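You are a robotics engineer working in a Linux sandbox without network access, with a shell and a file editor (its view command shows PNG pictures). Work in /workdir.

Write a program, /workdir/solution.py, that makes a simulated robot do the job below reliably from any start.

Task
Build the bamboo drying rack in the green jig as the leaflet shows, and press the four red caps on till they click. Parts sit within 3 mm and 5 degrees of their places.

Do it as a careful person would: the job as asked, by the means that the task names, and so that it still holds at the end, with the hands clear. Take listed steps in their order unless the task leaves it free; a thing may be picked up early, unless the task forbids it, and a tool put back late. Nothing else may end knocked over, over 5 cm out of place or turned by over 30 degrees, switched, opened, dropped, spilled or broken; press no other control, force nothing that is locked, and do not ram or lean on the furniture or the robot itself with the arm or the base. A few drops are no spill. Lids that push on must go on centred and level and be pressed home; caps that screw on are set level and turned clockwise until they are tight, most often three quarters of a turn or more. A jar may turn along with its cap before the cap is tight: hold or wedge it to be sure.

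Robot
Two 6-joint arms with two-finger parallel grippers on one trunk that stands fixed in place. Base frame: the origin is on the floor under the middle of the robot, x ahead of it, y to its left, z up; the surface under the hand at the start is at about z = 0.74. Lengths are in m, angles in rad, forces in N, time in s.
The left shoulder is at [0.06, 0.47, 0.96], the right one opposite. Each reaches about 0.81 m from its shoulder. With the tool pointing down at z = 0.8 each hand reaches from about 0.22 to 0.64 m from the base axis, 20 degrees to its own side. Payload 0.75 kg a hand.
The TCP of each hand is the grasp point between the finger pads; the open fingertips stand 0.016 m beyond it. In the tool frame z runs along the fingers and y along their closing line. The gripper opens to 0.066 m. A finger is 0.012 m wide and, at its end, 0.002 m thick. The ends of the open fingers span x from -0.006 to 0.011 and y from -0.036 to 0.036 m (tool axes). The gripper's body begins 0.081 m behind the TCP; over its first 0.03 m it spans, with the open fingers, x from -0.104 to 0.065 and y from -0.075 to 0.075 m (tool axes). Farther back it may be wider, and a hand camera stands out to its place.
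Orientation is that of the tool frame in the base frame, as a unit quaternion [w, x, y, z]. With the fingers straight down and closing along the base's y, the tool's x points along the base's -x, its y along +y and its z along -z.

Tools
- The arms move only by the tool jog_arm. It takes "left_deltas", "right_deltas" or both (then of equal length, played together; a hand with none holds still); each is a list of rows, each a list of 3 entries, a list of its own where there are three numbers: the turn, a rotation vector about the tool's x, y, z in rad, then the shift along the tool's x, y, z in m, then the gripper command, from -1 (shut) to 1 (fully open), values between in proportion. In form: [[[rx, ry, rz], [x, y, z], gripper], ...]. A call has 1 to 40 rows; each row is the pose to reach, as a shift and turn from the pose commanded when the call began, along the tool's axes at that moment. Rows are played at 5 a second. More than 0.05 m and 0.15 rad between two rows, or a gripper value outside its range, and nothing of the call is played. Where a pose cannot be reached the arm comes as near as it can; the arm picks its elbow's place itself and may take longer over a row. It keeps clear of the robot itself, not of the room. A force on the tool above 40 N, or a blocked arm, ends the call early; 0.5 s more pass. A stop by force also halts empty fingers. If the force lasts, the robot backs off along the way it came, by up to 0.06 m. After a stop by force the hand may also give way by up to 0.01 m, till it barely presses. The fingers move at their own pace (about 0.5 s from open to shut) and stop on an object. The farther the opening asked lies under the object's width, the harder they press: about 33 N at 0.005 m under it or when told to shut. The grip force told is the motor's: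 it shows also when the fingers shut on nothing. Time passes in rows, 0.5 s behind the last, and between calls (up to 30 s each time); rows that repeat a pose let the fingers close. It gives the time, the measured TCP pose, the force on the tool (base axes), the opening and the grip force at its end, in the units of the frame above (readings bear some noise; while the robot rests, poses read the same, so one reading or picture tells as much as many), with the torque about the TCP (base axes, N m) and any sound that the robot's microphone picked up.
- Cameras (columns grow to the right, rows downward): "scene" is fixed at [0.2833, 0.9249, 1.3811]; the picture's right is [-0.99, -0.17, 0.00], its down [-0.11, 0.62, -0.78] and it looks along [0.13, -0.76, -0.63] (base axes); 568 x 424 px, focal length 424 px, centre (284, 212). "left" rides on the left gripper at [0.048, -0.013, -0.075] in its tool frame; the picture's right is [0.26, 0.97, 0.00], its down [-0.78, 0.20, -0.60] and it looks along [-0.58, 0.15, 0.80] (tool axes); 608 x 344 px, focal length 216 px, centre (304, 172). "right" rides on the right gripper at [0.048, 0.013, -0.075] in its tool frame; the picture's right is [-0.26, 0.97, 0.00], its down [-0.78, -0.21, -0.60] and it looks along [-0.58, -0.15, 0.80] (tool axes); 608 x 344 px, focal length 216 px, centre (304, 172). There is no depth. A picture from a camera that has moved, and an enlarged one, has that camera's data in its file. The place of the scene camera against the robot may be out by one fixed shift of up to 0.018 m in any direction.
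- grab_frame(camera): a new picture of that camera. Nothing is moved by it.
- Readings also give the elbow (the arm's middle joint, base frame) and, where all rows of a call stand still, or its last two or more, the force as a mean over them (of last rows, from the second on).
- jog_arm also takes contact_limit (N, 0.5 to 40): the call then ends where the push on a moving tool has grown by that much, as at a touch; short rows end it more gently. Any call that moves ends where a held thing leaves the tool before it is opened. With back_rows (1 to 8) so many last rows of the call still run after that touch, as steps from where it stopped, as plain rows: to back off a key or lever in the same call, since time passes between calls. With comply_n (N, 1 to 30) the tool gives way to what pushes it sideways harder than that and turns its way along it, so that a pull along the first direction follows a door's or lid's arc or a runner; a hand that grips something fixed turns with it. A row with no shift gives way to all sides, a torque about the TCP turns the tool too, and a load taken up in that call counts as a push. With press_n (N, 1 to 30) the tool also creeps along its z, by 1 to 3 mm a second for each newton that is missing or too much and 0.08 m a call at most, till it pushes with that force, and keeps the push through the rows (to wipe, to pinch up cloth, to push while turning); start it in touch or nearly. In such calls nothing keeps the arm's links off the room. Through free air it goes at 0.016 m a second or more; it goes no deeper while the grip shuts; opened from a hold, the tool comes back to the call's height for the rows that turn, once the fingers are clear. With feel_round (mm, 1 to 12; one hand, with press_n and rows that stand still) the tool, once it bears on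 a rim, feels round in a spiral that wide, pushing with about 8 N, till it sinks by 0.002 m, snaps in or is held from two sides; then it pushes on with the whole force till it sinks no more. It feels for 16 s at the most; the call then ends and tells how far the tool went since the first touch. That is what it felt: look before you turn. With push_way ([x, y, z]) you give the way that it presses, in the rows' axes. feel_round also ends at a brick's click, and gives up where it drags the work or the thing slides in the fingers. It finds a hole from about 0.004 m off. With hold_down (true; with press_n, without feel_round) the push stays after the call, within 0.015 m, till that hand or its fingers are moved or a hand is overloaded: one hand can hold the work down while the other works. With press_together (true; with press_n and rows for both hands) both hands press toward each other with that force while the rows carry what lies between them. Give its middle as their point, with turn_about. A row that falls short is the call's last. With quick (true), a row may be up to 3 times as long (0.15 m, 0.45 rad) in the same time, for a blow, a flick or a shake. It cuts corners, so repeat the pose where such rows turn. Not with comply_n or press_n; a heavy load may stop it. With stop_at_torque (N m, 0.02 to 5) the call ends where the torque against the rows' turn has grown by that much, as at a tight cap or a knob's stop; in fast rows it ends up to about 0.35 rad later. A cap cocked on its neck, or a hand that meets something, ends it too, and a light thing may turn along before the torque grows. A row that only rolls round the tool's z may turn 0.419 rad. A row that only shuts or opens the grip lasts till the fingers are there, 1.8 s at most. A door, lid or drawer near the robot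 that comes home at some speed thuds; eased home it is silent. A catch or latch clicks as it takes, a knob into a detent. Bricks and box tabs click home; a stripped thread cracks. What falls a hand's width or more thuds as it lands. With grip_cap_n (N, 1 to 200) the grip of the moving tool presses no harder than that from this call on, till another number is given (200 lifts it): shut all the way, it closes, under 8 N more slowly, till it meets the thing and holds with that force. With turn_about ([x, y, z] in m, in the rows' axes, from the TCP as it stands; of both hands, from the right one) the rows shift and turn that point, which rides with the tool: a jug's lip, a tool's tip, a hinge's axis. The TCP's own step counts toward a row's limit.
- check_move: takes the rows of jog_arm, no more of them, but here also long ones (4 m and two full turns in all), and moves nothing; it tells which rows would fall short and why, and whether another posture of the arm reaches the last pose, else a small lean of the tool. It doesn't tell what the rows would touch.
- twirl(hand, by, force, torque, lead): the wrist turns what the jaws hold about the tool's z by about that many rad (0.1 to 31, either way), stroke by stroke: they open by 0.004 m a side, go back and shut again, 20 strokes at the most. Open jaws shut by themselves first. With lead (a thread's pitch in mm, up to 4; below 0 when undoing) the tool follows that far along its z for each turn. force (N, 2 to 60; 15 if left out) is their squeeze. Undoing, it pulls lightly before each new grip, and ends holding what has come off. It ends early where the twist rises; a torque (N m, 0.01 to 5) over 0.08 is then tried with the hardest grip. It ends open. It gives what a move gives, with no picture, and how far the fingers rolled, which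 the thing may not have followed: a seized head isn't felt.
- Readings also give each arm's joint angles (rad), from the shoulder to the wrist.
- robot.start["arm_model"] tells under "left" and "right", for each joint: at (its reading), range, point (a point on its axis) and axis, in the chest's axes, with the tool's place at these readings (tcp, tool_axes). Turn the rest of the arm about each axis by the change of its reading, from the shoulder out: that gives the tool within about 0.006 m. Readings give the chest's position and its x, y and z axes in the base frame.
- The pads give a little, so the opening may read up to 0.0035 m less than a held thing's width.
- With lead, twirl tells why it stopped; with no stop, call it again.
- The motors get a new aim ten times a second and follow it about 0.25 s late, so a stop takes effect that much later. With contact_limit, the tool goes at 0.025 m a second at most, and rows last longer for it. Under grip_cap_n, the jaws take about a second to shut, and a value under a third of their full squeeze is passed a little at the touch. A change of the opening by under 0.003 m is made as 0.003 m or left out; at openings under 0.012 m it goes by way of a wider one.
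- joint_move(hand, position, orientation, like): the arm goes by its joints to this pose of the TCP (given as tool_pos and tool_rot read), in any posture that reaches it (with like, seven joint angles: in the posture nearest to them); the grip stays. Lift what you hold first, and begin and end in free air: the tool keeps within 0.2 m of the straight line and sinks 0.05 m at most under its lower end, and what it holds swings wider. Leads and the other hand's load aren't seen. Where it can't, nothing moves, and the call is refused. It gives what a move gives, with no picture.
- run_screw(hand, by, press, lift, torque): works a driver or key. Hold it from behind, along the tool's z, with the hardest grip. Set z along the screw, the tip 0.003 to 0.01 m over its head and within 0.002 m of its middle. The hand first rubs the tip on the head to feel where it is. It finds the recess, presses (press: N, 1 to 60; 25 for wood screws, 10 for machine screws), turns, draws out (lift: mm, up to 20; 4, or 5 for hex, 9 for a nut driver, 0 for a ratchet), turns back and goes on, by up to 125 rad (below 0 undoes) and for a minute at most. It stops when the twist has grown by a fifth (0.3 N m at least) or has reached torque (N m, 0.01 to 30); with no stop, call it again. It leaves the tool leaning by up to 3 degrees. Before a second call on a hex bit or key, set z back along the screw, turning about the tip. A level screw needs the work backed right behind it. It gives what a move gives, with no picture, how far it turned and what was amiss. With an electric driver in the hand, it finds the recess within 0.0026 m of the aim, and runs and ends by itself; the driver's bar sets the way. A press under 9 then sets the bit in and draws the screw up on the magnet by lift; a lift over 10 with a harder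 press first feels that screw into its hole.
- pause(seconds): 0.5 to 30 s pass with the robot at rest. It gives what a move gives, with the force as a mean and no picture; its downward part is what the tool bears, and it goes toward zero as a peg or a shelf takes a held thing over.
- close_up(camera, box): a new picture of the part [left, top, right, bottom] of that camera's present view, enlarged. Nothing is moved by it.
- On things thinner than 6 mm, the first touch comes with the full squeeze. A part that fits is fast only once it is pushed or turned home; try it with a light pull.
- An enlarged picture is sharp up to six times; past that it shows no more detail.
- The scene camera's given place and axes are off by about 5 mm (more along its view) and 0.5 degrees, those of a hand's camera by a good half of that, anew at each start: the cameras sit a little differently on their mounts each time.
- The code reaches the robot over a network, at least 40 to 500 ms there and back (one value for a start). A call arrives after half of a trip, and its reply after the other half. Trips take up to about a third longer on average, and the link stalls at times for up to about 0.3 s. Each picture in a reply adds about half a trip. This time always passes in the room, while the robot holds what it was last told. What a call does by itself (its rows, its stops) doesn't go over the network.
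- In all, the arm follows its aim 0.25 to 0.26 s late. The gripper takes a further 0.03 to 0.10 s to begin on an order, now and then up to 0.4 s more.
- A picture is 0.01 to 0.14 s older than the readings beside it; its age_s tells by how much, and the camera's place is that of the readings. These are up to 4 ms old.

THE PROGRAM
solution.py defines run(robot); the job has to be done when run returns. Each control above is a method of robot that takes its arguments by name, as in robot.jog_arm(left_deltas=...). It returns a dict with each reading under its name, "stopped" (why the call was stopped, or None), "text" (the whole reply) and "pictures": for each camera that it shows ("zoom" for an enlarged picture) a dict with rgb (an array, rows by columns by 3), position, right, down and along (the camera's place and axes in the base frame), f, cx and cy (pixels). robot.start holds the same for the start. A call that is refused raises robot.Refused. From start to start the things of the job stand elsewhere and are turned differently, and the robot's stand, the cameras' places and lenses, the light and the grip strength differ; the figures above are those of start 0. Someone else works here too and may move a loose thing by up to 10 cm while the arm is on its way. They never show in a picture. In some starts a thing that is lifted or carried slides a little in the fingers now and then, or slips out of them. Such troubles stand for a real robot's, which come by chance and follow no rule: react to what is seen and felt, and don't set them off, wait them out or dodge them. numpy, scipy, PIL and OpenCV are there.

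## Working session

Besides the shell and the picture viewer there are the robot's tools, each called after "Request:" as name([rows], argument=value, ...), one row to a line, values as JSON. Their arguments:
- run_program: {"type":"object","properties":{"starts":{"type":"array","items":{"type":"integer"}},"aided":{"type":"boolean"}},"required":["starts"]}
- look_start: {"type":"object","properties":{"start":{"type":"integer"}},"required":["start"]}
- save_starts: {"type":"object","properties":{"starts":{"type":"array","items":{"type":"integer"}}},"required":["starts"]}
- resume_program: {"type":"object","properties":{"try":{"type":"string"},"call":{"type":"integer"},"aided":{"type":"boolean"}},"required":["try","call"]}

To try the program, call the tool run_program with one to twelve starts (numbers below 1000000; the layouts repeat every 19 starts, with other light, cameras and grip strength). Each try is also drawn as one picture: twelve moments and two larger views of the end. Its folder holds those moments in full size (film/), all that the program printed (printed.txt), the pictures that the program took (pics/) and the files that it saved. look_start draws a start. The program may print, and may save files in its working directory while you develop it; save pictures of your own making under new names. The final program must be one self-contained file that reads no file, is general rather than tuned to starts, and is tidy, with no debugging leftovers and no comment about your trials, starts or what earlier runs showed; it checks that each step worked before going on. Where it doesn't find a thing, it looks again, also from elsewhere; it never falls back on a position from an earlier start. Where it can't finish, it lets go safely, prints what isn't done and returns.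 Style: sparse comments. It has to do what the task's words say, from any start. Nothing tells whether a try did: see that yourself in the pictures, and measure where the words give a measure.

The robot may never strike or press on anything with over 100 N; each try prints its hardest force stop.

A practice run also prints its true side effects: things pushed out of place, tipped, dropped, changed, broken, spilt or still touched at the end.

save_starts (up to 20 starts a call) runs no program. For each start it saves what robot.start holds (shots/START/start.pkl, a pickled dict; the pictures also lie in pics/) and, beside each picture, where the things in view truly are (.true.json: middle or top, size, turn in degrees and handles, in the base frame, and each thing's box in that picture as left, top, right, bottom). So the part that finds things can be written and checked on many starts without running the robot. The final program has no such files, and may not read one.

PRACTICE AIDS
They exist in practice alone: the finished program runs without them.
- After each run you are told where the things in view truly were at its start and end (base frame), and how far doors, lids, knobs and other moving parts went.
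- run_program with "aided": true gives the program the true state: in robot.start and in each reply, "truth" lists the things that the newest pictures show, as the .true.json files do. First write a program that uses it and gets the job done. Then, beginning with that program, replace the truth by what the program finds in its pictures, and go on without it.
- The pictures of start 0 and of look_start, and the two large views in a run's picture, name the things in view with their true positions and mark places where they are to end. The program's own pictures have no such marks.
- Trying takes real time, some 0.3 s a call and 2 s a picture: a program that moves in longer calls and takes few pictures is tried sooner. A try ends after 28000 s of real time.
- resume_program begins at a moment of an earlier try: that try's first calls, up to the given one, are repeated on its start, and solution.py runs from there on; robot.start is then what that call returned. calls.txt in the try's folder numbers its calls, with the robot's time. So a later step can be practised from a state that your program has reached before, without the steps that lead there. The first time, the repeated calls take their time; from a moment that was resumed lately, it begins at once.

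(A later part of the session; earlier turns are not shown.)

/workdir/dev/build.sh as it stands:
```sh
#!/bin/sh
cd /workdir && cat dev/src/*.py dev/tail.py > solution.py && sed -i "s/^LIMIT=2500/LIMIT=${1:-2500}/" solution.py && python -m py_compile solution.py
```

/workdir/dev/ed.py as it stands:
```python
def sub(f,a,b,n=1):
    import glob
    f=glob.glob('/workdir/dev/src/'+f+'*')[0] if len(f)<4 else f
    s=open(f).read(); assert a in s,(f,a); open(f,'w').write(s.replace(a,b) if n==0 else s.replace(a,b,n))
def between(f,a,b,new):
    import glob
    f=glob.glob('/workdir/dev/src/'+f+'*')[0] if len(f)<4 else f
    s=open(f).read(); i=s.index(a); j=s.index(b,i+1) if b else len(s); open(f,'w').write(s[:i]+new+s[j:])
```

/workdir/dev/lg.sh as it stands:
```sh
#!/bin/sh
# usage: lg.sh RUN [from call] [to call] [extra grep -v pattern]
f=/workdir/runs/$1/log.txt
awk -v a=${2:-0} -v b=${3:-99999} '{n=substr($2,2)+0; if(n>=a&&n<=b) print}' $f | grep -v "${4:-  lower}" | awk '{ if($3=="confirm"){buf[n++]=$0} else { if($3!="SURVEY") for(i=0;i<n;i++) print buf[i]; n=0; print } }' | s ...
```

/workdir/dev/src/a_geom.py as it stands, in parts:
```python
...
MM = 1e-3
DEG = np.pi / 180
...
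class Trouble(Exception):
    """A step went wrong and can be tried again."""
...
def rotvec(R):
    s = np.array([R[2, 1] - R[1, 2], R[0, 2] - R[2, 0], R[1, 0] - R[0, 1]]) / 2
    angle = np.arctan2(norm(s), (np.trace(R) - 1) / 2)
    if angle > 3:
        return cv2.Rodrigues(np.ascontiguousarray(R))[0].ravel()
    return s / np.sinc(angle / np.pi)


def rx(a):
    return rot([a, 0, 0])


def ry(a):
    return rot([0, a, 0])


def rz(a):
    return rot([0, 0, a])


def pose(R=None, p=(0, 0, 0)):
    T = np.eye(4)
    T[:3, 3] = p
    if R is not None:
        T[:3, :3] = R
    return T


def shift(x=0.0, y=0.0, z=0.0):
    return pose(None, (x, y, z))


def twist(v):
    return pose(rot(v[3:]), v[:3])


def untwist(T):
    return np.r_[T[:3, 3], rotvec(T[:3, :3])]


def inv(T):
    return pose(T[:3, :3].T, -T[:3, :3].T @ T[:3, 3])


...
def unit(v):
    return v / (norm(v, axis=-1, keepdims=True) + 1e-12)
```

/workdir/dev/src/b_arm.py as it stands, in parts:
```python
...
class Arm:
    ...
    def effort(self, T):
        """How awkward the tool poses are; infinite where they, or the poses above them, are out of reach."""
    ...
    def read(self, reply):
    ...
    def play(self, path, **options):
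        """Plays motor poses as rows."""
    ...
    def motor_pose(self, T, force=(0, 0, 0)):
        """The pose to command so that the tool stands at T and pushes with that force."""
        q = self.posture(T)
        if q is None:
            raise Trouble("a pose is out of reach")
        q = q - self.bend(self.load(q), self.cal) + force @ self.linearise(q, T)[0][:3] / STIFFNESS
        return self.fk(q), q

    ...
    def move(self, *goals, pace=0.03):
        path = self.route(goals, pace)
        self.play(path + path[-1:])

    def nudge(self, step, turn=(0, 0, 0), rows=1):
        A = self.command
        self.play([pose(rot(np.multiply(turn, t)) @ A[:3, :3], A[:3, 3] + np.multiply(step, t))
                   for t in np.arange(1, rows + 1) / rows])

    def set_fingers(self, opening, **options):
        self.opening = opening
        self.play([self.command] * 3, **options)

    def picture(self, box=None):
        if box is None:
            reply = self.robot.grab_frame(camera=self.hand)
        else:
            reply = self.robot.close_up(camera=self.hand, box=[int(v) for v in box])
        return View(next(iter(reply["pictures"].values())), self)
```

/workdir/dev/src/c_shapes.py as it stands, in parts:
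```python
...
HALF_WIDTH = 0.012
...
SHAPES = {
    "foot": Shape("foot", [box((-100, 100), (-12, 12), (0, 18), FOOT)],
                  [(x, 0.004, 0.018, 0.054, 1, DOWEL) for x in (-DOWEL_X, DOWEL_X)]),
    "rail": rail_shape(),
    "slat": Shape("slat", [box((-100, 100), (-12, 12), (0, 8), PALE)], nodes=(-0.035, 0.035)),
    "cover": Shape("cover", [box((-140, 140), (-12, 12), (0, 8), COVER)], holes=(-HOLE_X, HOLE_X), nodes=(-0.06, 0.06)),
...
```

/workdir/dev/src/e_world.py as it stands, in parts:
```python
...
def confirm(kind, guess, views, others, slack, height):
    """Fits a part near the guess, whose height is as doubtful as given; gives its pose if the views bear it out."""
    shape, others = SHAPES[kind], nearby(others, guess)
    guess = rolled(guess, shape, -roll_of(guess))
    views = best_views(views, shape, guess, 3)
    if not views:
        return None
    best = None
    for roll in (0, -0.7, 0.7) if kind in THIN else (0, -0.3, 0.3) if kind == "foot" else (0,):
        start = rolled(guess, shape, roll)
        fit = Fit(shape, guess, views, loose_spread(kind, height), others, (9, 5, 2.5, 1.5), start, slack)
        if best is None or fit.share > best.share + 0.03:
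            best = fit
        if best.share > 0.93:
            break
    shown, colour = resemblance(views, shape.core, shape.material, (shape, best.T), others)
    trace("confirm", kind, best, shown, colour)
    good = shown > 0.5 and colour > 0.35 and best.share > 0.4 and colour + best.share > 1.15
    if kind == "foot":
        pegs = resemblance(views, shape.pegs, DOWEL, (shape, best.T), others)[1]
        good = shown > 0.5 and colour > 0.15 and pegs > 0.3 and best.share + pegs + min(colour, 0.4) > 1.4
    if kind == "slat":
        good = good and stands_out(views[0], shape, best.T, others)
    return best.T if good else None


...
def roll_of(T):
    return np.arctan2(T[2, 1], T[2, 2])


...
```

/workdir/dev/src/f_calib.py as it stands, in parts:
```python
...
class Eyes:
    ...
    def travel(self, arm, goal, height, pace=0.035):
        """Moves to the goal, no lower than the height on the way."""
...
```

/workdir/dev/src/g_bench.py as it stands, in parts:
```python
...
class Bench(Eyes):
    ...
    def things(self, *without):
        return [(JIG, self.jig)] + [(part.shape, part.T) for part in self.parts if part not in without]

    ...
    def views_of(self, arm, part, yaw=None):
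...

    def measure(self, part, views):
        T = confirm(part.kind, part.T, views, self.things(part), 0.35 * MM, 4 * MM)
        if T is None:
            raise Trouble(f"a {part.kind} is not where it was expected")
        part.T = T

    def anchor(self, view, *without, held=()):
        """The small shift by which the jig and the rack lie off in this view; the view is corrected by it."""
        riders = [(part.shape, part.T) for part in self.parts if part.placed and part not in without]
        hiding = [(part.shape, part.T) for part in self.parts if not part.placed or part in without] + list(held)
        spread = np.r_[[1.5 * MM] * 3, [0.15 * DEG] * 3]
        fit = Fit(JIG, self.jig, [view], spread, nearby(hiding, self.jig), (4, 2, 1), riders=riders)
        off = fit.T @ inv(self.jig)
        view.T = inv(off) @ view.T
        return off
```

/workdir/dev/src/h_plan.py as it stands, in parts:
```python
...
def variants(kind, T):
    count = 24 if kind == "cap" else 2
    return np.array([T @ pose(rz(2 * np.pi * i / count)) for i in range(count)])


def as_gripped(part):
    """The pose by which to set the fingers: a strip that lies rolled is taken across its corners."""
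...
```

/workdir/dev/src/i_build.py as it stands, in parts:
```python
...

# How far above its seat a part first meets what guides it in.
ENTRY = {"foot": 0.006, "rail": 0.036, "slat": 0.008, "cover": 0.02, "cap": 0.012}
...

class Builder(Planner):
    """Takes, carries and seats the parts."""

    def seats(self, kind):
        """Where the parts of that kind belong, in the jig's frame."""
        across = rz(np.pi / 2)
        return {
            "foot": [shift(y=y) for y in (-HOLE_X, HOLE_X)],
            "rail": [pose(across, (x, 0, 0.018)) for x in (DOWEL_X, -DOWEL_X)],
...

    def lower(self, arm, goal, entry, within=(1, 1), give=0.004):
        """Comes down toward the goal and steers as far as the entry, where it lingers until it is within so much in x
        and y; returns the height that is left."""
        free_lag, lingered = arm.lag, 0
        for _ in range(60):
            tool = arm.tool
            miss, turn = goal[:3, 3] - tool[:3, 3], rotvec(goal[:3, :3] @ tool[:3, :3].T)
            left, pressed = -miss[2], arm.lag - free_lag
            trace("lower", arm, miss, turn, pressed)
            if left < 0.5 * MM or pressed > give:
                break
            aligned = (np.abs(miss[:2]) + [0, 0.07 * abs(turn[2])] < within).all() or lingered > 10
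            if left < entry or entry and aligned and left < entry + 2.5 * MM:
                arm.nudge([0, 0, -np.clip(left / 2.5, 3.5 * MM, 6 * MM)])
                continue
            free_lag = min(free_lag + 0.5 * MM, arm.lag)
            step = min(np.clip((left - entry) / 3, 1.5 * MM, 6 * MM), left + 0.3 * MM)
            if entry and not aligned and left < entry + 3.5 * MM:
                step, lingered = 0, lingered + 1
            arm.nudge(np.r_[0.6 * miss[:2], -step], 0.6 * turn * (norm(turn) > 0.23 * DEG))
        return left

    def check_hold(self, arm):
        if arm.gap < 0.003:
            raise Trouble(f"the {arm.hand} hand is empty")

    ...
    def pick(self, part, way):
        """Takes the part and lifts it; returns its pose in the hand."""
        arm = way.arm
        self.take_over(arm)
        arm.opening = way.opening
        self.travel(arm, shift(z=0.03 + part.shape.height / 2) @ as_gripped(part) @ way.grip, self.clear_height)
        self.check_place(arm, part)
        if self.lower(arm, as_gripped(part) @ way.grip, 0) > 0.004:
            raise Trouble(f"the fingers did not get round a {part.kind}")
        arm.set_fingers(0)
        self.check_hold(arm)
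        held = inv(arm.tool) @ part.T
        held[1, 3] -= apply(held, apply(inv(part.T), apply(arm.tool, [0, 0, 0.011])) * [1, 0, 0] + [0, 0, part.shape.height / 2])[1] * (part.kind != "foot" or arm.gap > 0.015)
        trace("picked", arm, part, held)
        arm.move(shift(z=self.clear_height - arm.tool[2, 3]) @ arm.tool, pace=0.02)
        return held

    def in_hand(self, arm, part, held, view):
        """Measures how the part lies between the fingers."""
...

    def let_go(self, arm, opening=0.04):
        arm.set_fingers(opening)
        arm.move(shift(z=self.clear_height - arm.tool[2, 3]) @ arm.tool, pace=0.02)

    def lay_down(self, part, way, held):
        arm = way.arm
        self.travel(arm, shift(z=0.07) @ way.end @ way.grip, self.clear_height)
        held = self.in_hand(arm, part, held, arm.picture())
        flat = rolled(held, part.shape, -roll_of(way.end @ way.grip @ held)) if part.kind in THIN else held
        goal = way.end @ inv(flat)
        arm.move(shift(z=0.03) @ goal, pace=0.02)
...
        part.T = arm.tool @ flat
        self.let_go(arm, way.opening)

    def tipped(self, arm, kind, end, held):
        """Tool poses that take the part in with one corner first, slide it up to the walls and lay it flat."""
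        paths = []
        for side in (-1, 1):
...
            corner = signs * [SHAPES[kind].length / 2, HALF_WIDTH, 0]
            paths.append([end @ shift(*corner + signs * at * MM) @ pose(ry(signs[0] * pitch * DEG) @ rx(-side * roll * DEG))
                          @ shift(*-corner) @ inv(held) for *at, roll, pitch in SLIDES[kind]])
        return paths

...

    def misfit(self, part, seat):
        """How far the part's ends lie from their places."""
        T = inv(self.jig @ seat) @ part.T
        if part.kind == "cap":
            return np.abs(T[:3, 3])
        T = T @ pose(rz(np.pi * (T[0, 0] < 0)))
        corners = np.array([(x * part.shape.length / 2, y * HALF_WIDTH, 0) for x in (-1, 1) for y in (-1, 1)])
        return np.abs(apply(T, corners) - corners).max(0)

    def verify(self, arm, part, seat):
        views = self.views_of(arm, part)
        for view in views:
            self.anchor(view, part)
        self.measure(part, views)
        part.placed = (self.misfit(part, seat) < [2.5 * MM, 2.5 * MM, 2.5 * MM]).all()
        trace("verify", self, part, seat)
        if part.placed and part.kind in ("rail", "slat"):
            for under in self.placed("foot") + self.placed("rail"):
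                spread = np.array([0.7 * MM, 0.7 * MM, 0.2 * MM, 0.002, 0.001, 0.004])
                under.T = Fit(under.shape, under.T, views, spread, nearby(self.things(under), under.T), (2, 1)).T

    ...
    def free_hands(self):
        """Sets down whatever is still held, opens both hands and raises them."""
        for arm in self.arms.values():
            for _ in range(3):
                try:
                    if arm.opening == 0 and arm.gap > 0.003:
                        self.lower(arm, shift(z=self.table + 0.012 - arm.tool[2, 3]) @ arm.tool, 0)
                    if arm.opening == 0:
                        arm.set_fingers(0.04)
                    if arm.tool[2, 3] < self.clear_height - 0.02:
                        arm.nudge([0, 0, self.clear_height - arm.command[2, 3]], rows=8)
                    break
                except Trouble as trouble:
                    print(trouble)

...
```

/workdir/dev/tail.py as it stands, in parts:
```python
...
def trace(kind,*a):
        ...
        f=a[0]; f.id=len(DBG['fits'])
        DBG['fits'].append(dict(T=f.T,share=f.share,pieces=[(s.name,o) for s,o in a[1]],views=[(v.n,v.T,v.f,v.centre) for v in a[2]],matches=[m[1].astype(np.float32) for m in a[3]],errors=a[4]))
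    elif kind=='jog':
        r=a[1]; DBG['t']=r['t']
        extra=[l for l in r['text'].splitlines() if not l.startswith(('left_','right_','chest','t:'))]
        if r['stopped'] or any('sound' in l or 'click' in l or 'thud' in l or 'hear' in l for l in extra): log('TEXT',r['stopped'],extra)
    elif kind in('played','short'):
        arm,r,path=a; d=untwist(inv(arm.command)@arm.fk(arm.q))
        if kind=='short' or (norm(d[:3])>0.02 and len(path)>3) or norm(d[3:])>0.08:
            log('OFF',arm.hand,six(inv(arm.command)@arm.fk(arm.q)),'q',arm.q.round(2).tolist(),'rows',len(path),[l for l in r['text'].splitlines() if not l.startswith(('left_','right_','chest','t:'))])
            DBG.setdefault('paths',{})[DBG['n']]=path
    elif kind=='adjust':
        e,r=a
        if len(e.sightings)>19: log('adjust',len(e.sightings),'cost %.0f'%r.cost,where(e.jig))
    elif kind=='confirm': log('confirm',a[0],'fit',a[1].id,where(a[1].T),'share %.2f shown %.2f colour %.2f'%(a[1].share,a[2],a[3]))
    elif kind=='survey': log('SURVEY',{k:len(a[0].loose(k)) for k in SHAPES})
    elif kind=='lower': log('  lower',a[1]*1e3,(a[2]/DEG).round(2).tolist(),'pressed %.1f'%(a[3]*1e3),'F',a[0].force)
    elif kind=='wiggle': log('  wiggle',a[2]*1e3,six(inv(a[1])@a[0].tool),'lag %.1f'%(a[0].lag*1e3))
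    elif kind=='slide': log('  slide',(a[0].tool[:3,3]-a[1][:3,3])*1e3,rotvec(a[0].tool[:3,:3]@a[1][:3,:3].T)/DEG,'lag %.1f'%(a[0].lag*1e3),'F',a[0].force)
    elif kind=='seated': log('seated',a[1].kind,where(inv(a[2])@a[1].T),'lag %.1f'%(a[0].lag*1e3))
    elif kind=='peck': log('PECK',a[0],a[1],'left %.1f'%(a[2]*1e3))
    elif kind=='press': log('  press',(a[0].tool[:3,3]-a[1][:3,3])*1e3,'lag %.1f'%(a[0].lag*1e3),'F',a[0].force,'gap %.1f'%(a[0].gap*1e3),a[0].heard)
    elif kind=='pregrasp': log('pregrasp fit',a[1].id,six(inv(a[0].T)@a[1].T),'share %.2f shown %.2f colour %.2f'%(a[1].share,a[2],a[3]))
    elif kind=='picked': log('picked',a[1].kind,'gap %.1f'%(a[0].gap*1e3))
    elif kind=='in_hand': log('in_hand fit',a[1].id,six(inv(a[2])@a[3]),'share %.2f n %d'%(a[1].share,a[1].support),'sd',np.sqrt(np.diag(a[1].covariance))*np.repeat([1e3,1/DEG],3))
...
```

```bash
cd /workdir && dev/lg.sh 016_start1 332 348 xxx | grep "lower\|anch"; dev/lg.sh 016_start1 376 387 xxx | grep "lower\|anch"; python dev/show.py 016_start1 127 154 156 168
```

```text
#332 anchor [-0. 0.1 -0.1] mm [0. 0. 0.] deg
#332 lower [-1.2 2.8 -61.9] [0.35, -0.06, -0.14] pressed 0.0 F [0.9 -1.1 2.8]
#333 lower [-0.3 1.9 -53.8] [0.28, -0.09, -0.16] pressed -2.1 F [-1.1 1.3 0.6]
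#334 lower [-0.1 1.3 -49.6] [0.17, -0.15, -0.2] pressed 0.8 F [0.7 -1.8 1.7]
#335 lower [0.3 0.4 -45.3] [-0.12, -0.27, 0.33] pressed -0.2 F [0.7 -1.4 0.5]
#336 lower [-0.2 0.8 -43.2] [0.11, 0.09, 0.24] pressed 0.2 F [2.1 -1.7 2.4]
#337 lower [-0.1 -0.2 -41.4] [-0.16, -0.01, -0.04] pressed -0.2 F [-1.1 0.4 1.9]
#338 lower [-0.2 -0.1 -41.1] [-0.19, 0.02, -0.06] pressed 1.2 F [1.3 -1. 1.7]
#339 lower [-0.4 -0.2 -39.9] [-0.16, 0.07, -0.08] pressed 1.0 F [0.5 -2.2 2.5]
#340 lower [-0.8 -0.1 -34.5] [-0.19, 0.03, -0.09] pressed 1.6 F [1.8 -1.1 2.3]
#341 lower [-0.8 -0.5 -27.7] [-0.23, 0.03, -0.17] pressed 0.8 F [2.1 -1.7 2.6]
#342 lower [-0.4 -0.3 -22. ] [-0.23, 0.04, -0.19] pressed 1.1 F [2.4 -2. 1.2]
#343 lower [-0.6 -0.4 -16.1] [-0.25, 0.05, -0.23] pressed 1.2 F [1.4 -2. 2.7]
#344 lower [-0.8 -0.4 -10. ] [-0.25, 0.06, -0.25] pressed 1.1 F [1.2 -1.2 2.3]
#345 lower [-0.6 -0.7 -5.2] [-0.35, 0.05, -0.27] pressed 0.3 F [1.8 -1.8 2.1]
#346 lower [-0.7 -0.4 -2.7] [-0.26, 0.1, -0.28] pressed 1.3 F [0.5 0.7 3. ]
#347 lower [-1. -0.4 -1.9] [-0.24, 0.21, -0.28] pressed 4.0 F [-1.4 0.8 9.1]
#348 lower [-1.1 -0.3 -1.8] [-0.17, 0.2, -0.31] pressed 7.4 F [-2.8 2.4 14.8]
#376 anchor [0.4 1. -0.6] mm [-0. 0.1 -0.1] deg
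#376 lower [-0.2 2.2 -61.6] [0.81, 0.86, -0.17] pressed 0.0 F [1. -0.8 2.6]
#377 lower [0.7 1.5 -54.8] [0.36, 0.45, -0.21] pressed -0.9 F [0.3 -1.1 3. ]
#378 lower [0.3 1.3 -49.4] [0.4, 0.13, -0.17] pressed -0.1 F [1.5 -1. 2. ]
#379 lower [1.2 -0.2 -44.5] [-0.17, -0.32, 0.33] pressed -1.4 F [-1.2 1.9 1.9]
#380 lower [-0.3 0. -43. ] [-0.12, 0.1, -0.01] pressed 0.6 F [-0.3 0.5 1.8]
#381 lower [-0.4 -0. -42.3] [-0.11, 0.08, 0.03] pressed 0.9 F [0.3 -0.3 2.6]
#382 lower [-0.4 0.2 -40.8] [-0.1, 0.11, 0.13] pressed 0.4 F [0.4 -1.2 1.8]
#383 lower [-0.9 0.9 -35.9] [-0.01, 0.12, 0.1] pressed 1.5 F [1.2 -2. 2.7]
#384 lower [-0.9 1. -30.4] [0.1, 0.16, 0.13] pressed 2.1 F [0.9 -1.9 2.4]
#385 lower [-0.9 0.7 -23.7] [-0.14, 0.05, 0.08] pressed 1.3 F [-0.9 0.8 4. ]
#386 lower [-1.1 1.6 -20.2] [-0.01, 0.13, 0.1] pressed 3.8 F [-1.1 1.3 6.9]
#387 lower [-1.4 2.3 -17.9] [0.18, 0.26, 0.15] pressed 7.5 F [-1.8 0.7 14.3]
```

View /workdir/pics/a.png

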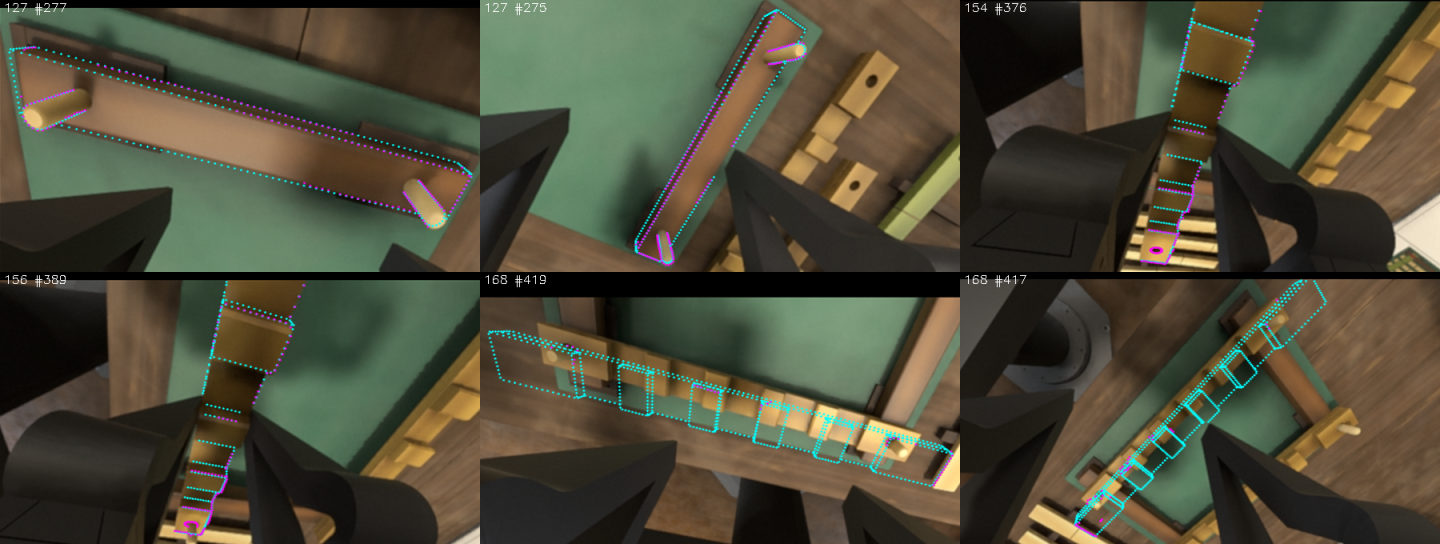

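```bash
cd /workdir && python - <<'E'
exec(open('dev/ed.py').read())
between('i_',"# How far above its seat","class Builder",'''# How far above its seat a part first meets what guides it in, and how near it has to be there in x and y.
ENTRY = {"foot": 0.006, "rail": 0.036, "slat": 0.008, "cover": 0.02, "cap": 0.012}
WITHIN = {"rail": (0.7 * MM, 0.7 * MM), "slat": (MM, 0.55 * MM), "cover": (0.7 * MM, 0.7 * MM), "cap": (0.6 * MM, 0.6 * MM)}
RUN_UP = 0.018
# A foot goes in with one corner first: that corner's x, y and z in mm, roll and pitch in degrees, push and weight in N.
SLIDE = [(-2.5, -2.5, 1.5, 12, 2.3, 0, 0), (1.5, 1.5, 0, 12, 2.3, 0, 1.5), (1.5, 1.5, 0, 12, 1, 3.5, 2.5),
         (1, 1.5, 0, 0, 0, 2.5, 5), (0, 0, 0, 0, 0, 0, 4)]


''')
between('i_',"    def lower(self","    def check_hold",'''    def lower(self, arm, goal, entry=0.0, within=None):
        """Steers down to the entry above the goal, and lingers there until it is within so much in x and y.

        Ends at a touch; returns the height that is left."""
        free, lingered, asked, last = 0.8 + 1.2 / norm(arm.tool[:2, 3] - arm.shoulder[:2]), 0, 0.0, None
        for _ in range(60):
            tool = arm.tool
            miss, turn = goal[:3, 3] - tool[:3, 3], rotvec(goal[:3, :3] @ tool[:3, :3].T)
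            left = -miss[2]
            trace("lower", arm, miss, turn, free)
            if asked and last - left > 0.7 * asked:
                free = max(free, min(arm.force[2], free + 0.7))
            elif last is not None and arm.force[2] > free + 2.5:
                break
            aligned = within is None or lingered > 10 or (np.abs(miss[:2]) + [0, 0.07 * abs(turn[2])] < within).all()
            if left < entry + 0.5 * MM or within is not None and aligned and left < entry + 3 * MM:
                break
            asked, last = min(np.clip((left - entry) / 3, 1.5 * MM, 6 * MM), left + 0.3 * MM), left
            if not aligned and left < entry + 4 * MM:
                asked, lingered = 0, lingered + 1
            asked += np.clip(-arm.lag, 0, 4 * MM)
            arm.nudge(np.r_[0.6 * miss[:2], -asked], 0.6 * turn * (norm(turn) > 0.23 * DEG))
        return left

    def sink(self, arm, goal):
        """Goes straight down until it bears on something; returns the height that is left above the goal."""
        firm = 4 + 1.2 / norm(arm.tool[:2, 3] - arm.shoulder[:2])
        for _ in range(20):
            last = arm.tool[2, 3] - goal[2, 3]
            arm.nudge([0, 0, -np.clip(last / 2, 3 * MM, 6 * MM)])
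            left = arm.tool[2, 3] - goal[2, 3]
            trace("lower", arm, goal[:3, 3] - arm.tool[:3, 3], np.zeros(3), firm)
            if left < -3 * MM or arm.force[2] > firm and last - left < 1.5 * MM:
                break
        return left

    def stir(self, arm, radius, depth, swing):
        """Circles a little while sinking, so that holes find their dowels."""
        A, t = arm.command, np.arange(1, 25) / 24
        size = radius * np.minimum(1, 6 * np.minimum(t, 1 - t))
        arm.play([pose(rz(swing * r * np.sin(4 * np.pi * s)) @ A[:3, :3],
                       A[:3, 3] + [r * np.cos(6 * np.pi * s), r * np.sin(6 * np.pi * s), -depth * s]) for s, r in zip(t, size)])

''')
between('i_',"    def tipped(self","    def misfit(self",'''    def sight(self, arm, part, held, end):
        """One picture tells how the part lies in the hand and where its seat is."""
        view = arm.picture()
        held = self.in_hand(arm, part, held, view)
        off = self.anchor(view, part, held=[(part.shape, view.tool() @ held)])
        trace("anchor", off, end)
        return held, off

    def tipped(self, end, held, side):
        signs = np.array([1 if inv(held)[0, 3] > 0 else -1, side, 1])
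        corner = signs * [SHAPES["foot"].length / 2, HALF_WIDTH, 0]
        return [end @ shift(*corner + signs * at * MM) @ pose(ry(signs[0] * pitch * DEG) @ rx(-side * roll * DEG))
                @ shift(*-corner) @ inv(held) for *at, roll, pitch, _, _ in SLIDE]

    def slide_in(self, arm, part, end, held):
        """Sets one corner of a foot into the pocket, slides it up to the walls and lays it flat."""
        side = min((-1, 1), key=lambda s: arm.effort(self.tipped(end, held, s)[0]))
        arm.move(shift(z=0.006 + RUN_UP) @ self.tipped(end, held, side)[0], pace=0.015)
        held, off = self.sight(arm, part, held, end)
        path = self.tipped(off @ end, held, side)
        self.lower(arm, path[0])
        toward = unit((path[1] - path[0])[:3, 3] * [1, 1, 0])
        for T, (*_, push, weight) in zip(path[1:], SLIDE[1:]):
            A, B = arm.command, arm.motor_pose(T, push * toward - [0, 0, weight])[0]
            arm.play([A @ twist(untwist(inv(A) @ B) * t) for t in (0.25, 0.5, 0.75, 1, 1)])
            trace("slide", arm, T)
        return held, off

    def insert(self, arm, part, end, held):
        """Lowers the part into its seat; where it lands on the rim, lifts it and tries again."""
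        kind, entry = part.kind, ENTRY[part.kind]
        for attempt, aside in enumerate((0, 0, 0.8, -0.8, 1.5, -1.5)):
            arm.move(shift(z=entry + RUN_UP) @ end @ inv(held), pace=0.01)
            held, off = self.sight(arm, part, held, end)
            goal = shift(y=aside * MM * (kind == "slat")) @ off @ end @ inv(held)
            self.lower(arm, goal, entry + 0.5 * MM, WITHIN[kind])
            if kind != "slat":
                self.stir(arm, (1.5 + 0.5 * attempt) * MM, 0.012, 0 if kind == "cap" else 5)
                before, held = held, self.in_hand(arm, part, held, arm.picture())
                trace("peck", kind, "stirred", arm.tool[2, 3] - goal[2, 3])
                if kind != "cap" and abs((inv(before) @ held)[2, 0]) > 1.5 * DEG:
                    continue
            left = self.sink(arm, goal)
            trace("peck", kind, attempt, left)
            if left < (entry - 3 * MM if kind == "cap" else 2.5 * MM):
                break
        return held, off

    def press(self, arm, goal):
        arm.heard = ""
        for _ in range(14):
            arm.nudge([0, 0, -0.004], rows=2)
            trace("press", arm, goal)
            if "click" in arm.heard:
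                break

    def seat(self, part, way, held):
        arm = way.arm
        self.travel(arm, shift(z=ENTRY[part.kind] + 0.05) @ way.end @ inv(held), self.clear_height)
        held = self.in_hand(arm, part, held, arm.picture())
        held, off = (self.slide_in if part.kind == "foot" else self.insert)(arm, part, way.end, held)
        if part.kind == "cap":
            self.press(arm, off @ way.end @ inv(held))
        part.T = inv(off) @ arm.tool @ held
        trace("seated", arm, part, way.end)
        self.let_go(arm)

''')
between('i_',"    def let_go(self","    def lay_down",'''    def let_go(self, arm, opening=0.04):
        if arm.lag > 0.004:
            arm.nudge([0, 0, arm.lag - 0.003], rows=4)
        arm.set_fingers(opening)
        arm.move(shift(z=self.clear_height - arm.tool[2, 3]) @ arm.tool, pace=0.02)

''')
sub('i_',"self.lower(arm, shift(z=-0.014) @ goal, 0.016, give=0.003)","self.lower(arm, goal, 0.003)\n        self.sink(arm, shift(z=-0.011) @ goal)")
sub('i_',"self.lower(arm, as_gripped(part) @ way.grip, 0)","self.lower(arm, as_gripped(part) @ way.grip)")
sub('i_',"@ arm.tool, 0)","@ arm.tool)")
between('i_',"    def misfit(self","        trace(\"verify\"",'''    def sits(self, part, seat):
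        T = inv(self.jig @ seat) @ part.T
        x, y, z = np.abs(T[:3, 3])
        if part.kind == "cap":
            return max(x, y, z) < 3 * MM
        half = part.shape.length / 2
        return (x < (2 if part.kind == "slat" else 3) * MM and y + half * abs(T[1, 0]) < 3.5 * MM and z < 3.2 * MM
                and half * abs(T[2, 0]) < 1.9 * MM and abs(roll_of(T)) < 7 * DEG)

    def verify(self, arm, part, seat):
        left_at = part.T
        part.T = min(variants(part.kind, self.jig @ seat), key=lambda T: norm(T - left_at))
        views = self.views_of(arm, part)
        for view in views:
            self.anchor(view, part)
        self.measure(part, views, left_at)
        part.placed = self.sits(part, seat)
''')
between('g_',"    def measure(self","    def anchor",'''    def measure(self, part, views, *guesses):
        for guess in (part.T, *guesses):
            T = confirm(part.kind, guess, views, self.things(part), 0.35 * MM, 4 * MM)
            if T is not None:
                part.T = T
                return
        raise Trouble(f"a {part.kind} is not where it was expected")

''')
sub('e_w',"colour > 0.15 and pegs > 0.3 and best.share + pegs + min(colour, 0.4) > 1.4","pegs > 0.3 and best.share + pegs + min(colour, 0.4) > 1.4")
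sub('dev/tail.py',"'pressed %.1f'%(a[3]*1e3)","'lag %.1f free %.1f'%(a[0].lag*1e3,a[3])")
sub('dev/tail.py',"norm(d[:3])>0.02 and","norm(d[:3])>0.03 and")
E
dev/build.sh 1800
```

```text
(no output)
```

Request:
run_program(starts=[11,1])

```text
start 11: the program ran to its end; ended at 585 s after 363 calls; force stops 0; side effects: none; picture: runs/017_start11/film.png
truly, at the start (base frame, m): dowelled foot middle [0.633, 0.24, 0.767], turned -175.0 degrees; notched rail middle [0.41, 0.32, 0.748], turned -3.0 degrees; green cover strip middle [0.435, 0.437, 0.756], turned 0.0 degrees; dowelled foot middle [0.563, 0.126, 0.767], turned 180.0 degrees; notched rail middle [0.41, 0.38, 0.748], turned -5.0 degrees; green cover strip middle [0.436, 0.491, 0.756], turned 4.0 degrees; bamboo slat middle [0.405, -0.092, 0.756], turned 0.0 degrees; bamboo slat middle [0.386, -0.149, 0.756], turned 5.0 degrees; bamboo slat middle [0.405, -0.2, 0.756], turned 0.0 degrees; bamboo slat middle [0.402, -0.266, 0.756], turned 0.0 degrees; bamboo slat middle [0.38, -0.312, 0.756], turned 2.0 degrees; dowel cap middle [0.628, -0.124, 0.749], turned -136.0 degrees; dowel cap middle [0.47, -0.05, 0.749], turned -128.0 degrees; dowel cap middle [0.583, -0.199, 0.749], turned -103.0 degrees; dowel cap middle [0.597, -0.263, 0.749], turned 68.0 degrees; red cracker pack middle [0.36, -0.425, 0.75], turned -2.0 degrees
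truly, at the end (base frame, m): dowelled foot middle [0.41, 0.237, 0.779], turned -90.0 degrees; notched rail middle [0.336, 0.124, 0.778], turned -98.0 degrees; green cover strip middle [0.435, 0.437, 0.756], turned 0.0 degrees; dowelled foot middle [0.409, -0.007, 0.779], turned -90.0 degrees; notched rail middle [0.485, 0.116, 0.778], turned -90.0 degrees; green cover strip middle [0.436, 0.491, 0.756], turned 4.0 degrees; bamboo slat middle [0.405, -0.092, 0.756], turned 0.0 degrees; bamboo slat middle [0.386, -0.149, 0.756], turned 5.0 degrees; bamboo slat middle [0.405, -0.2, 0.756], turned 0.0 degrees; bamboo slat middle [0.402, -0.266, 0.756], turned 0.0 degrees; bamboo slat middle [0.38, -0.312, 0.756], turned 2.0 degrees; dowel cap middle [0.628, -0.124, 0.749], turned -136.0 degrees; dowel cap middle [0.47, -0.05, 0.749], turned -128.0 degrees; dowel cap middle [0.583, -0.199, 0.749], turned -103.0 degrees; dowel cap middle [0.597, -0.263, 0.749], turned 68.0 degrees; yellow cracker pack middle [0.36, -0.515, 0.75], turned 2.0 degrees
439 a rail is not where it was expected
580 Stopped: no rail was found. Not done: rail, slat, slat, slat, slat, slat, cover, cover, cap, cap, cap, cap.
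cpu 23

start 1: the program ran to its end; ended at 1986 s after 1356 calls; force stops 3, the hardest at 43 N; side effects: none; picture: runs/017_start1/film.png
truly, at the start (base frame, m): dowelled foot middle [0.644, 0.194, 0.767], turned -27.0 degrees; notched rail middle [0.428, 0.322, 0.748], turned -1.0 degrees; green cover strip middle [0.435, 0.437, 0.756], turned 0.0 degrees; dowelled foot middle [0.591, -0.06, 0.767], turned -33.0 degrees; notched rail middle [0.498, 0.378, 0.748], turned 3.0 degrees; green cover strip middle [0.537, 0.509, 0.755], turned -8.0 degrees; bamboo slat middle [0.392, -0.093, 0.756], turned 4.0 degrees; bamboo slat middle [0.405, -0.143, 0.756], turned 1.0 degrees; bamboo slat middle [0.366, -0.195, 0.756], turned -2.0 degrees; bamboo slat middle [0.401, -0.249, 0.756], turned 7.0 degrees; bamboo slat middle [0.405, -0.308, 0.756], turned -1.0 degrees; dowel cap middle [0.527, -0.181, 0.749], turned 7.0 degrees; dowel cap middle [0.583, -0.253, 0.749], turned -42.0 degrees; dowel cap middle [0.55, -0.296, 0.749], turned -140.0 degrees; dowel cap middle [0.643, -0.18, 0.749], turned -42.0 degrees; red cracker pack middle [0.36, -0.425, 0.75], turned -2.0 degrees
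truly, at the end (base frame, m): dowelled foot middle [0.409, 0.237, 0.779], turned -90.0 degrees; notched rail middle [0.334, 0.115, 0.778], turned -90.0 degrees; green cover strip middle [0.484, 0.116, 0.79], turned -89.0 degrees; dowelled foot middle [0.41, -0.007, 0.779], turned -90.0 degrees; notched rail middle [0.485, 0.116, 0.778], turned -89.0 degrees; green cover strip middle [0.335, 0.115, 0.79], turned -90.0 degrees; bamboo slat middle [0.409, 0.199, 0.782], turned 0.0 degrees; bamboo slat middle [0.409, 0.157, 0.782], turned 1.0 degrees; bamboo slat middle [0.408, 0.115, 0.782], turned 0.0 degrees; bamboo slat middle [0.408, 0.074, 0.782], turned 0.0 degrees; bamboo slat middle [0.41, 0.031, 0.782], turned 0.0 degrees; dowel cap middle [0.484, 0.237, 0.803], turned 49.0 degrees; dowel cap middle [0.548, 0.224, 0.749], turned 120.0 degrees; dowel cap middle [0.55, -0.296, 0.749], turned -140.0 degrees; dowel cap middle [0.458, 0.242, 0.779], turned 92.0 degrees; yellow cracker pack middle [0.36, -0.515, 0.75], turned 2.0 degrees
1230 the left arm stopped: stopped in row 2 (left hand): the force on the tool passed its limit at 40 N (the readings are from after the stop); the commanded pose is now the measured one
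1471 the left arm stopped: stopped in row 2 (left hand): the force on the tool passed its limit at 40 N (the readings are from after the stop); the commanded pose is now the measured one
1541 the left hand is empty
1632 the left arm stopped: stopped in row 1 (left hand): the force on the tool passed its limit at 43 N (the readings are from after the stop); the commanded pose is now the measured one
1840 a cap has shifted in the hand
1895 a cap is not where it was expected
1945 a cap is not where it was expected
1980 Stopped: a cap could not be seated. Not done: cap, cap, cap, cap.
cpu 50
```

```bash
cd /workdir && dev/lg.sh 017_start1 75 900 "  lower\|pregrasp\|anchor\|in_hand\|confirm\|picked\|  slide" | cut -c1-125 | sed 's/roll.*pitch [-0-9.]* \(left\|right\)/\1/' | tail -52; grep -n "press\|TEXT" runs/017_start1/log.txt | head -14 | cut -c1-260
```

```text
#359 PECK slat 0 left 1.6
#359 seated slat [0.5 -0.3 1.6] yaw -0.4 roll -0.1 pitch 0.3 lag 7.7
#366 VERIFY slat True [0.4 -0.6 -0.2] yaw -0.1 roll -4.9 pitch 0.3
#371 WAY relay slat [406.9 -139.6 753. ] yaw 1.3 right cost 3.2 lean 30 at [-6. 0. 17.9] open 0.044 -> [4
#405 WAY direct slat [411.8 53.6 785. ] yaw 0.7 left cost 0.2 lean 10 at [-2.1 0. 17.8] open 0.044 -> [40
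#431 PECK slat 0 left 1.4
#431 seated slat [0.2 0.3 1.4] yaw -0.1 roll 0.1 pitch -0.1 lag 6.9
#438 VERIFY slat True [0.1 0.2 -0.2] yaw 0.1 roll 0.6 pitch 0.1
#443 WAY relay slat [367.3 -192.3 753.1] yaw -1.1 right cost 3.2 lean 30 at [-6. 0. 17.9] open 0.044 -> [
#479 WAY direct slat [410.2 55.1 785.9] yaw 1.1 left cost 0.2 lean 5 at [-1. 0. 17.5] open 0.044 -> [409.2
#507 PECK slat 0 left 0.2
#507 seated slat [-0. -0.3 0.2] yaw -0.1 roll -0.0 pitch 0.3 lag 8.1
#514 VERIFY slat True [0.3 -0.6 -0.3] yaw -0.0 roll 1.3 pitch 0.2
#519 WAY relay slat [402.9 -246.1 753.2] yaw 7.5 right cost 4.1 lean 0 at [0. 0. 17.] open 0.044 -> [405.1
#554 WAY direct slat [405.6 -140.8 753.4] yaw 1.2 right cost 4.1 lean 35 at [-27.9 0. 17.5] open 0.044 ->
#585 PECK slat 0 left -0.6
#585 seated slat [-0.5 1.5 -0.4] yaw 0.1 roll 0.3 pitch 0.3 lag 7.9
#592 VERIFY slat True [-0.8 -0.3 -0.2] yaw 0.1 roll -0.1 pitch -0.1
#596 WAY direct slat [406.5 -304.9 753.4] yaw -0.3 right cost 2.3 lean 15 at [-24.1 0. 18. ] open 0.044 
#621 PECK slat 0 left 7.9
#629 PECK slat 1 left 7.2
#640 PECK slat 2 left 1.4
#640 seated slat [3.1 2.1 1.6] yaw -0.3 roll 1.2 pitch 0.6 lag 7.9
#647 VERIFY slat False [2.7 0.3 -0.6] yaw -0.5 roll 0.4 pitch 0.2
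#652 WAY direct slat [413.3 34. 777.3] yaw 0.5 left cost 0.5 lean 15 at [-3.1 0. 18. ] open 0.038 -> [410
#687 PECK slat 0 left -1.1
#687 seated slat [0.8 -1.4 -1.1] yaw 0.0 roll -0.2 pitch 0.3 lag 8.2
#694 VERIFY slat True [0.9 -1.3 -0.6] yaw -0.2 roll 0.4 pitch 0.2
#698 WAY direct cover [428.6 440.5 754.7] yaw 0.9 left cost 0.1 lean 5 at [-22. 0. 17.5] open 0.044 -> [48
#726 PECK cover stirred left 11.4
#731 PECK cover 0 left 0.1
#731 seated cover [-0.5 0.5 0.8] yaw 0.3 roll 0.6 pitch 0.1 lag 7.7
#738 VERIFY cover True [-0.9 -1.6 0.5] yaw -179.9 roll 0.6 pitch -0.5
#742 WAY direct cover [529.4 513.8 753.9] yaw -7.0 left cost 0.0 lean 0 at [21. 0. 17.] open 0.044 -> [3
#764 PECK cover stirred left 11.4
#768 PECK cover 0 left 0.4
#768 seated cover [-0.8 -0.6 2. ] yaw -0.0 roll 0.5 pitch -0.6 lag 6.2
#775 VERIFY cover True [-1.3 -1.8 0.5] yaw -179.9 roll -0.3 pitch -0.2
#784 WAY relay cap [529.2 -176.3 739.3] yaw 0.0 right cost 0.9 lean 5 at [-0.8 -0.2 21.5] open 0.044 -> [
#820 WAY direct cap [311.9 -69.5 735. ] yaw 44.8 left cost 0.8 lean 15 at [1.3 2.2 22. ] open 0.044 -> [4
#846 PECK cap stirred left 5.2
#850 PECK cap 0 left -3.2
#851 TEXT None 
#851 press [3.3 -0.5 -3.6] lag 10.8 F [-3. 2.3 14.9] gap 17.8 heard: snap
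#852 press [4. -0.8 -3.9] lag 14.5 F [-10.2 5.1 23.2] gap 17.8 heard: snap
#853 press [4.6 -1.5 -5.6] lag 16.9 F [-11.5 6.8 26. ] gap 17.6 heard: snap
#854 press [5.2 -1.7 -6. ] lag 20.5 F [-13.8 8.4 29.8] gap 17.5 heard: snap
#855 TEXT stopped in row 2 (left hand): the force on the tool passed its limit at 40 N (the readings are from after the stop)
#855 OFF left [-14.6 1.1 -21.5] mm [0.6 -2.1 -0.8] deg q [0.54, 0.49, 1.8, -0.08, 0.5, 0.03] rows 2 
#855 PRINT the left arm stopped: stopped in row 2 (left hand): the force on the tool passed its limit at 40 N (the readings a
#879 SURVEY {'foot': 0, 'rail': 0, 'slat': 0, 'cover': 0, 'cap': 3}
#887 WAY relay cap [644.7 -173.8 739.7] yaw -0.0 right cost 3.1 lean 30 at [-4.3 -2.5 21.9] open 0.044 -> 
667:1224.8 #851 TEXT None ["left joints allow a turn about the tool's z of: [2.967, -2.967]", 'heard: snap']
668:1224.8 #851   press [ 3.3 -0.5 -3.6] lag 10.8 F [-3.   2.3 14.9] gap 17.8 heard: snap
669:1225.9 #852   press [ 4.  -0.8 -3.9] lag 14.5 F [-10.2   5.1  23.2] gap 17.8 heard: snap
670:1227.1 #853   press [ 4.6 -1.5 -5.6] lag 16.9 F [-11.5   6.8  26. ] gap 17.6 heard: snap
671:1228.2 #854   press [ 5.2 -1.7 -6. ] lag 20.5 F [-13.8   8.4  29.8] gap 17.5 heard: snap
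672:1229.7 #855 TEXT stopped in row 2 (left hand): the force on the tool passed its limit at 40 N (the readings are from after the stop); the commanded pose is now the measured one ["left joints allow a turn about the tool's z of: [2.967, -2.967]", 'stops so f
816:1462.3 #1019   press [ 8.5 -4.7 14.8] lag 29.1 F [-8.5  4.9 26.4] gap 17.8 
817:1463.4 #1020   press [10.2 -5.8 13.1] lag 31.4 F [-6.5  3.  26.3] gap 18.0 
819:1464.5 #1021   press [12.8 -5.8  7.7] lag 30.0 F [ 0.4  0.3 21.5] gap 16.9 
821:1465.6 #1022   press [13.5 -6.3  6.7] lag 33.0 F [-2.5  1.1 26. ] gap 16.7 
822:1466.8 #1023   press [13.1 -5.6 -1.5] lag 28.8 F [ 2.3 -0.7 20.4] gap 16.6 
824:1467.9 #1024   press [13.7 -5.6 -1.8] lag 32.5 F [-2.5  1.4 26. ] gap 16.6 
826:1469.0 #1025   press [14.6 -5.6 -2. ] lag 36.3 F [-7.7  4.2 33.1] gap 16.6 
828:1470.1 #1026   press [15.5 -5.9 -2.5] lag 39.9 F [-10.6   7.   37.5] gap 16.6 
```

```bash
cd /workdir && dev/lg.sh 017_start11 215 305 "pregrasp" | tail -42 | cut -c1-130
```

```text
#240 lower [0.4 -0.8 -38.6] [-0.07, -0.05, -0.07] lag 1.9 free 3.4 F [-3.8 4.5 0.6]
#241 lower [0.1 0.2 -38.8] [0.01, -0.14, -0.2] lag 2.1 free 3.4 F [-3.7 6.4 -0.3]
#243 in_hand fit 111 [-0. -0.2 -0.1] mm [-0.8 -2.8 -0.2] deg share 0.87 n 90 sd [0.4 0.3 0.6 1. 0.2 0.1]
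#243 PECK rail stirred left 32.3
#245 in_hand fit 112 [-0. -0.1 0. ] mm [-0.5 0.6 0.1] deg share 0.85 n 87 sd [0.4 0.3 0.7 0.9 0.2 0.1]
#245 anchor [-0.5 0.4 0.5] mm [0. 0. -0.] deg
#245 lower [1.3 -3.7 -43.4] [-1.85, -1.02, -0.35] lag -10.1 free 3.4 F [3.8 -3.6 -4.4]
#246 lower [-2.1 1.9 -43.6] [-0.26, 0.0, 0.0] lag -3.4 free 3.4 F [3.6 -5.6 -1.7]
#247 lower [-0.9 1.3 -40.4] [0.13, 0.05, 0.15] lag -0.8 free 3.4 F [4.6 -6. 2.5]
#248 lower [-0.9 1.5 -40.4] [0.33, 0.15, 0.16] lag -0.0 free 3.4 F [3.8 -5.9 3.5]
#249 lower [-0.9 1.4 -40.4] [0.4, 0.2, 0.17] lag 0.1 free 3.4 F [4.9 -6.9 3. ]
#250 lower [-0.7 1.1 -40.4] [0.49, 0.3, 0.22] lag 0.0 free 3.4 F [6. -8.1 1.5]
#251 lower [0.6 0.9 -40.4] [0.4, 0.21, -0.53] lag 0.0 free 3.4 F [2.2 -3.3 -0.6]
#252 lower [2.1 -1.4 -39.8] [-0.11, -0.2, 0.18] lag -0.7 free 3.4 F [1.2 -1.1 -1.1]
#253 lower [2.3 -1.8 -39.8] [-0.17, -0.33, 0.04] lag -0.0 free 3.4 F [-2.6 2.8 -1.1]
#254 lower [1.6 -1.3 -39.9] [-0.09, -0.19, 0.18] lag 0.1 free 3.4 F [-2.1 2.7 -0.6]
#255 lower [1. -0.8 -40.4] [-0.0, -0.11, 0.17] lag 0.7 free 3.4 F [-4.1 4.8 0.3]
#256 lower [0. 0.1 -41.3] [0.16, 0.03, 0.17] lag 1.6 free 3.4 F [-3.6 5.3 0.4]
#257 lower [-1.1 0.3 -41. ] [-0.02, 0.23, -0.13] lag 2.8 free 3.4 F [-4.2 5.4 1.6]
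#258 lower [-1.3 0.5 -40.9] [0.03, 0.33, -0.11] lag 4.2 free 3.4 F [-1.9 1.7 2.3]
#259 lower [-1.2 0.6 -40.2] [0.04, 0.21, -0.2] lag 5.1 free 3.4 F [-2.4 4. 4.4]
#260 lower [-1.2 0.7 -40.2] [0.05, 0.21, -0.19] lag 5.1 free 3.4 F [-2.5 4.4 4.1]
#261 lower [-1.3 0.7 -40.2] [0.12, 0.12, -0.27] lag 5.1 free 3.4 F [-0.4 0.6 5.7]
#262 lower [-1.3 0.9 -40.2] [0.2, 0.11, -0.19] lag 6.5 free 3.4 F [1.1 -0.7 8.8]
#264 in_hand fit 114 [0.1 0.2 0.4] mm [1.2 1.4 0.2] deg share 0.81 n 87 sd [0.3 0.3 0.5 1. 0.2 0.1]
#264 PECK rail stirred left 39.7
#265 lower [-2.9 4.6 -34.2] [0.0, 0.0, 0.0] lag 18.7 free 6.6 F [-3.2 6.6 20.4]
#266 lower [-3.1 6. -28.7] [0.0, 0.0, 0.0] lag 19.2 free 6.6 F [-1.1 1.6 19.4]
#267 lower [-4.3 6.8 -23.1] [0.0, 0.0, 0.0] lag 19.6 free 6.6 F [-0.1 0.2 18.6]
#268 lower [-4.6 7.7 -19.2] [0.0, 0.0, 0.0] lag 21.7 free 6.6 F [-1.5 3. 20.5]
#269 lower [-5.4 7.9 -11.6] [0.0, 0.0, 0.0] lag 20.1 free 6.6 F [1.5 0.9 18.9]
#270 lower [-5.9 8.2 -6.7] [0.0, 0.0, 0.0] lag 21.0 free 6.6 F [0.6 -0.5 18.9]
#271 lower [-6.2 8. -2.3] [0.0, 0.0, 0.0] lag 19.9 free 6.6 F [0.5 0.9 19.3]
#272 lower [-6.6 8. 0.1] [0.0, 0.0, 0.0] lag 20.5 free 6.6 F [-0.1 0.6 17.8]
#273 lower [-7.1 8.1 2.3] [0.0, 0.0, 0.0] lag 21.4 free 6.6 F [-0.2 0.9 19.6]
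#274 lower [-7.2 8.3 5.8] [0.0, 0.0, 0.0] lag 20.8 free 6.6 F [0.8 1.9 20. ]
#274 PECK rail 2 left -5.8
#274 seated rail [8.9 7.8 -6.3] yaw -0.2 roll 2.3 pitch 0.6 lag 20.8
#281 confirm rail fit 117 [331.8 114.2 768.7] yaw -92.9 roll 0.1 pitch -2.2 share 0.14 shown 1.00 colour 0.64
#281 confirm rail fit 118 [338.8 107. 757.7] yaw -90.5 roll -0.0 pitch -3.8 share 0.17 shown 0.90 colour 0.57
#281 PRINT a rail is not where it was expected
#302 SURVEY {'foot': 0, 'rail': 0, 'slat': 5, 'cover': 2, 'cap': 4}
```

```bash
cd /workdir && dev/lg.sh 017_start11 196 243 | cut -c1-150; python dev/show.py 017_start11 105 108 109 111 112 114
```

```text
#200 confirm rail fit 99 [483.1 118.7 768.9] yaw -89.8 roll -0.4 pitch 0.3 share 0.81 shown 0.95 colour 0.69
#200 VERIFY rail True [0.5 -1.3 -0.3] yaw -179.9 roll -0.4 pitch 0.3
#204 confirm rail fit 103 [406. 323.5 738.5] yaw -2.8 roll -0.3 pitch -0.3 share 0.91 shown 1.00 colour 0.78
#204 WAY direct rail [406. 323.5 738.5] yaw -2.8 roll -0.3 pitch -0.3 left cost 0.0 lean 0 at [21. 0. 19.] open 0.044 -> [332.2 118.8 769.2] yaw -89.7
#206 pregrasp fit 104 [-1. -0.1 -0.1] mm [0. -0. 0.] deg share 0.98 shown 0.55 colour 0.92
#218 picked rail gap 23.5
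#221 in_hand fit 105 [-2.5 -0.6 2.2] mm [-0.6 0.1 0.1] deg share 0.83 n 87 sd [0.4 0.3 0.7 1. 0.2 0.1]
#223 in_hand fit 106 [-0.6 -0.5 1.1] mm [-1.2 0.4 0.1] deg share 0.80 n 83 sd [0.4 0.3 0.6 1. 0.2 0.1]
#223 anchor [1.7 0.3 0. ] mm [-0. -0. -0.] deg
#231 in_hand fit 108 [0. 0.1 0.4] mm [0.4 1.7 0. ] deg share 0.84 n 89 sd [0.4 0.3 0.6 1. 0.2 0.1]
#231 PECK rail stirred left 40.0
#233 in_hand fit 109 [-0.1 -0. 0.2] mm [0. -0.3 -0.1] deg share 0.79 n 82 sd [0.4 0.3 0.6 1. 0.3 0.1]
#233 anchor [0.4 0.3 0.3] mm [0. 0. -0.1] deg
#243 in_hand fit 111 [-0. -0.2 -0.1] mm [-0.8 -2.8 -0.2] deg share 0.87 n 90 sd [0.4 0.3 0.6 1. 0.2 0.1]
#243 PECK rail stirred left 32.3
```

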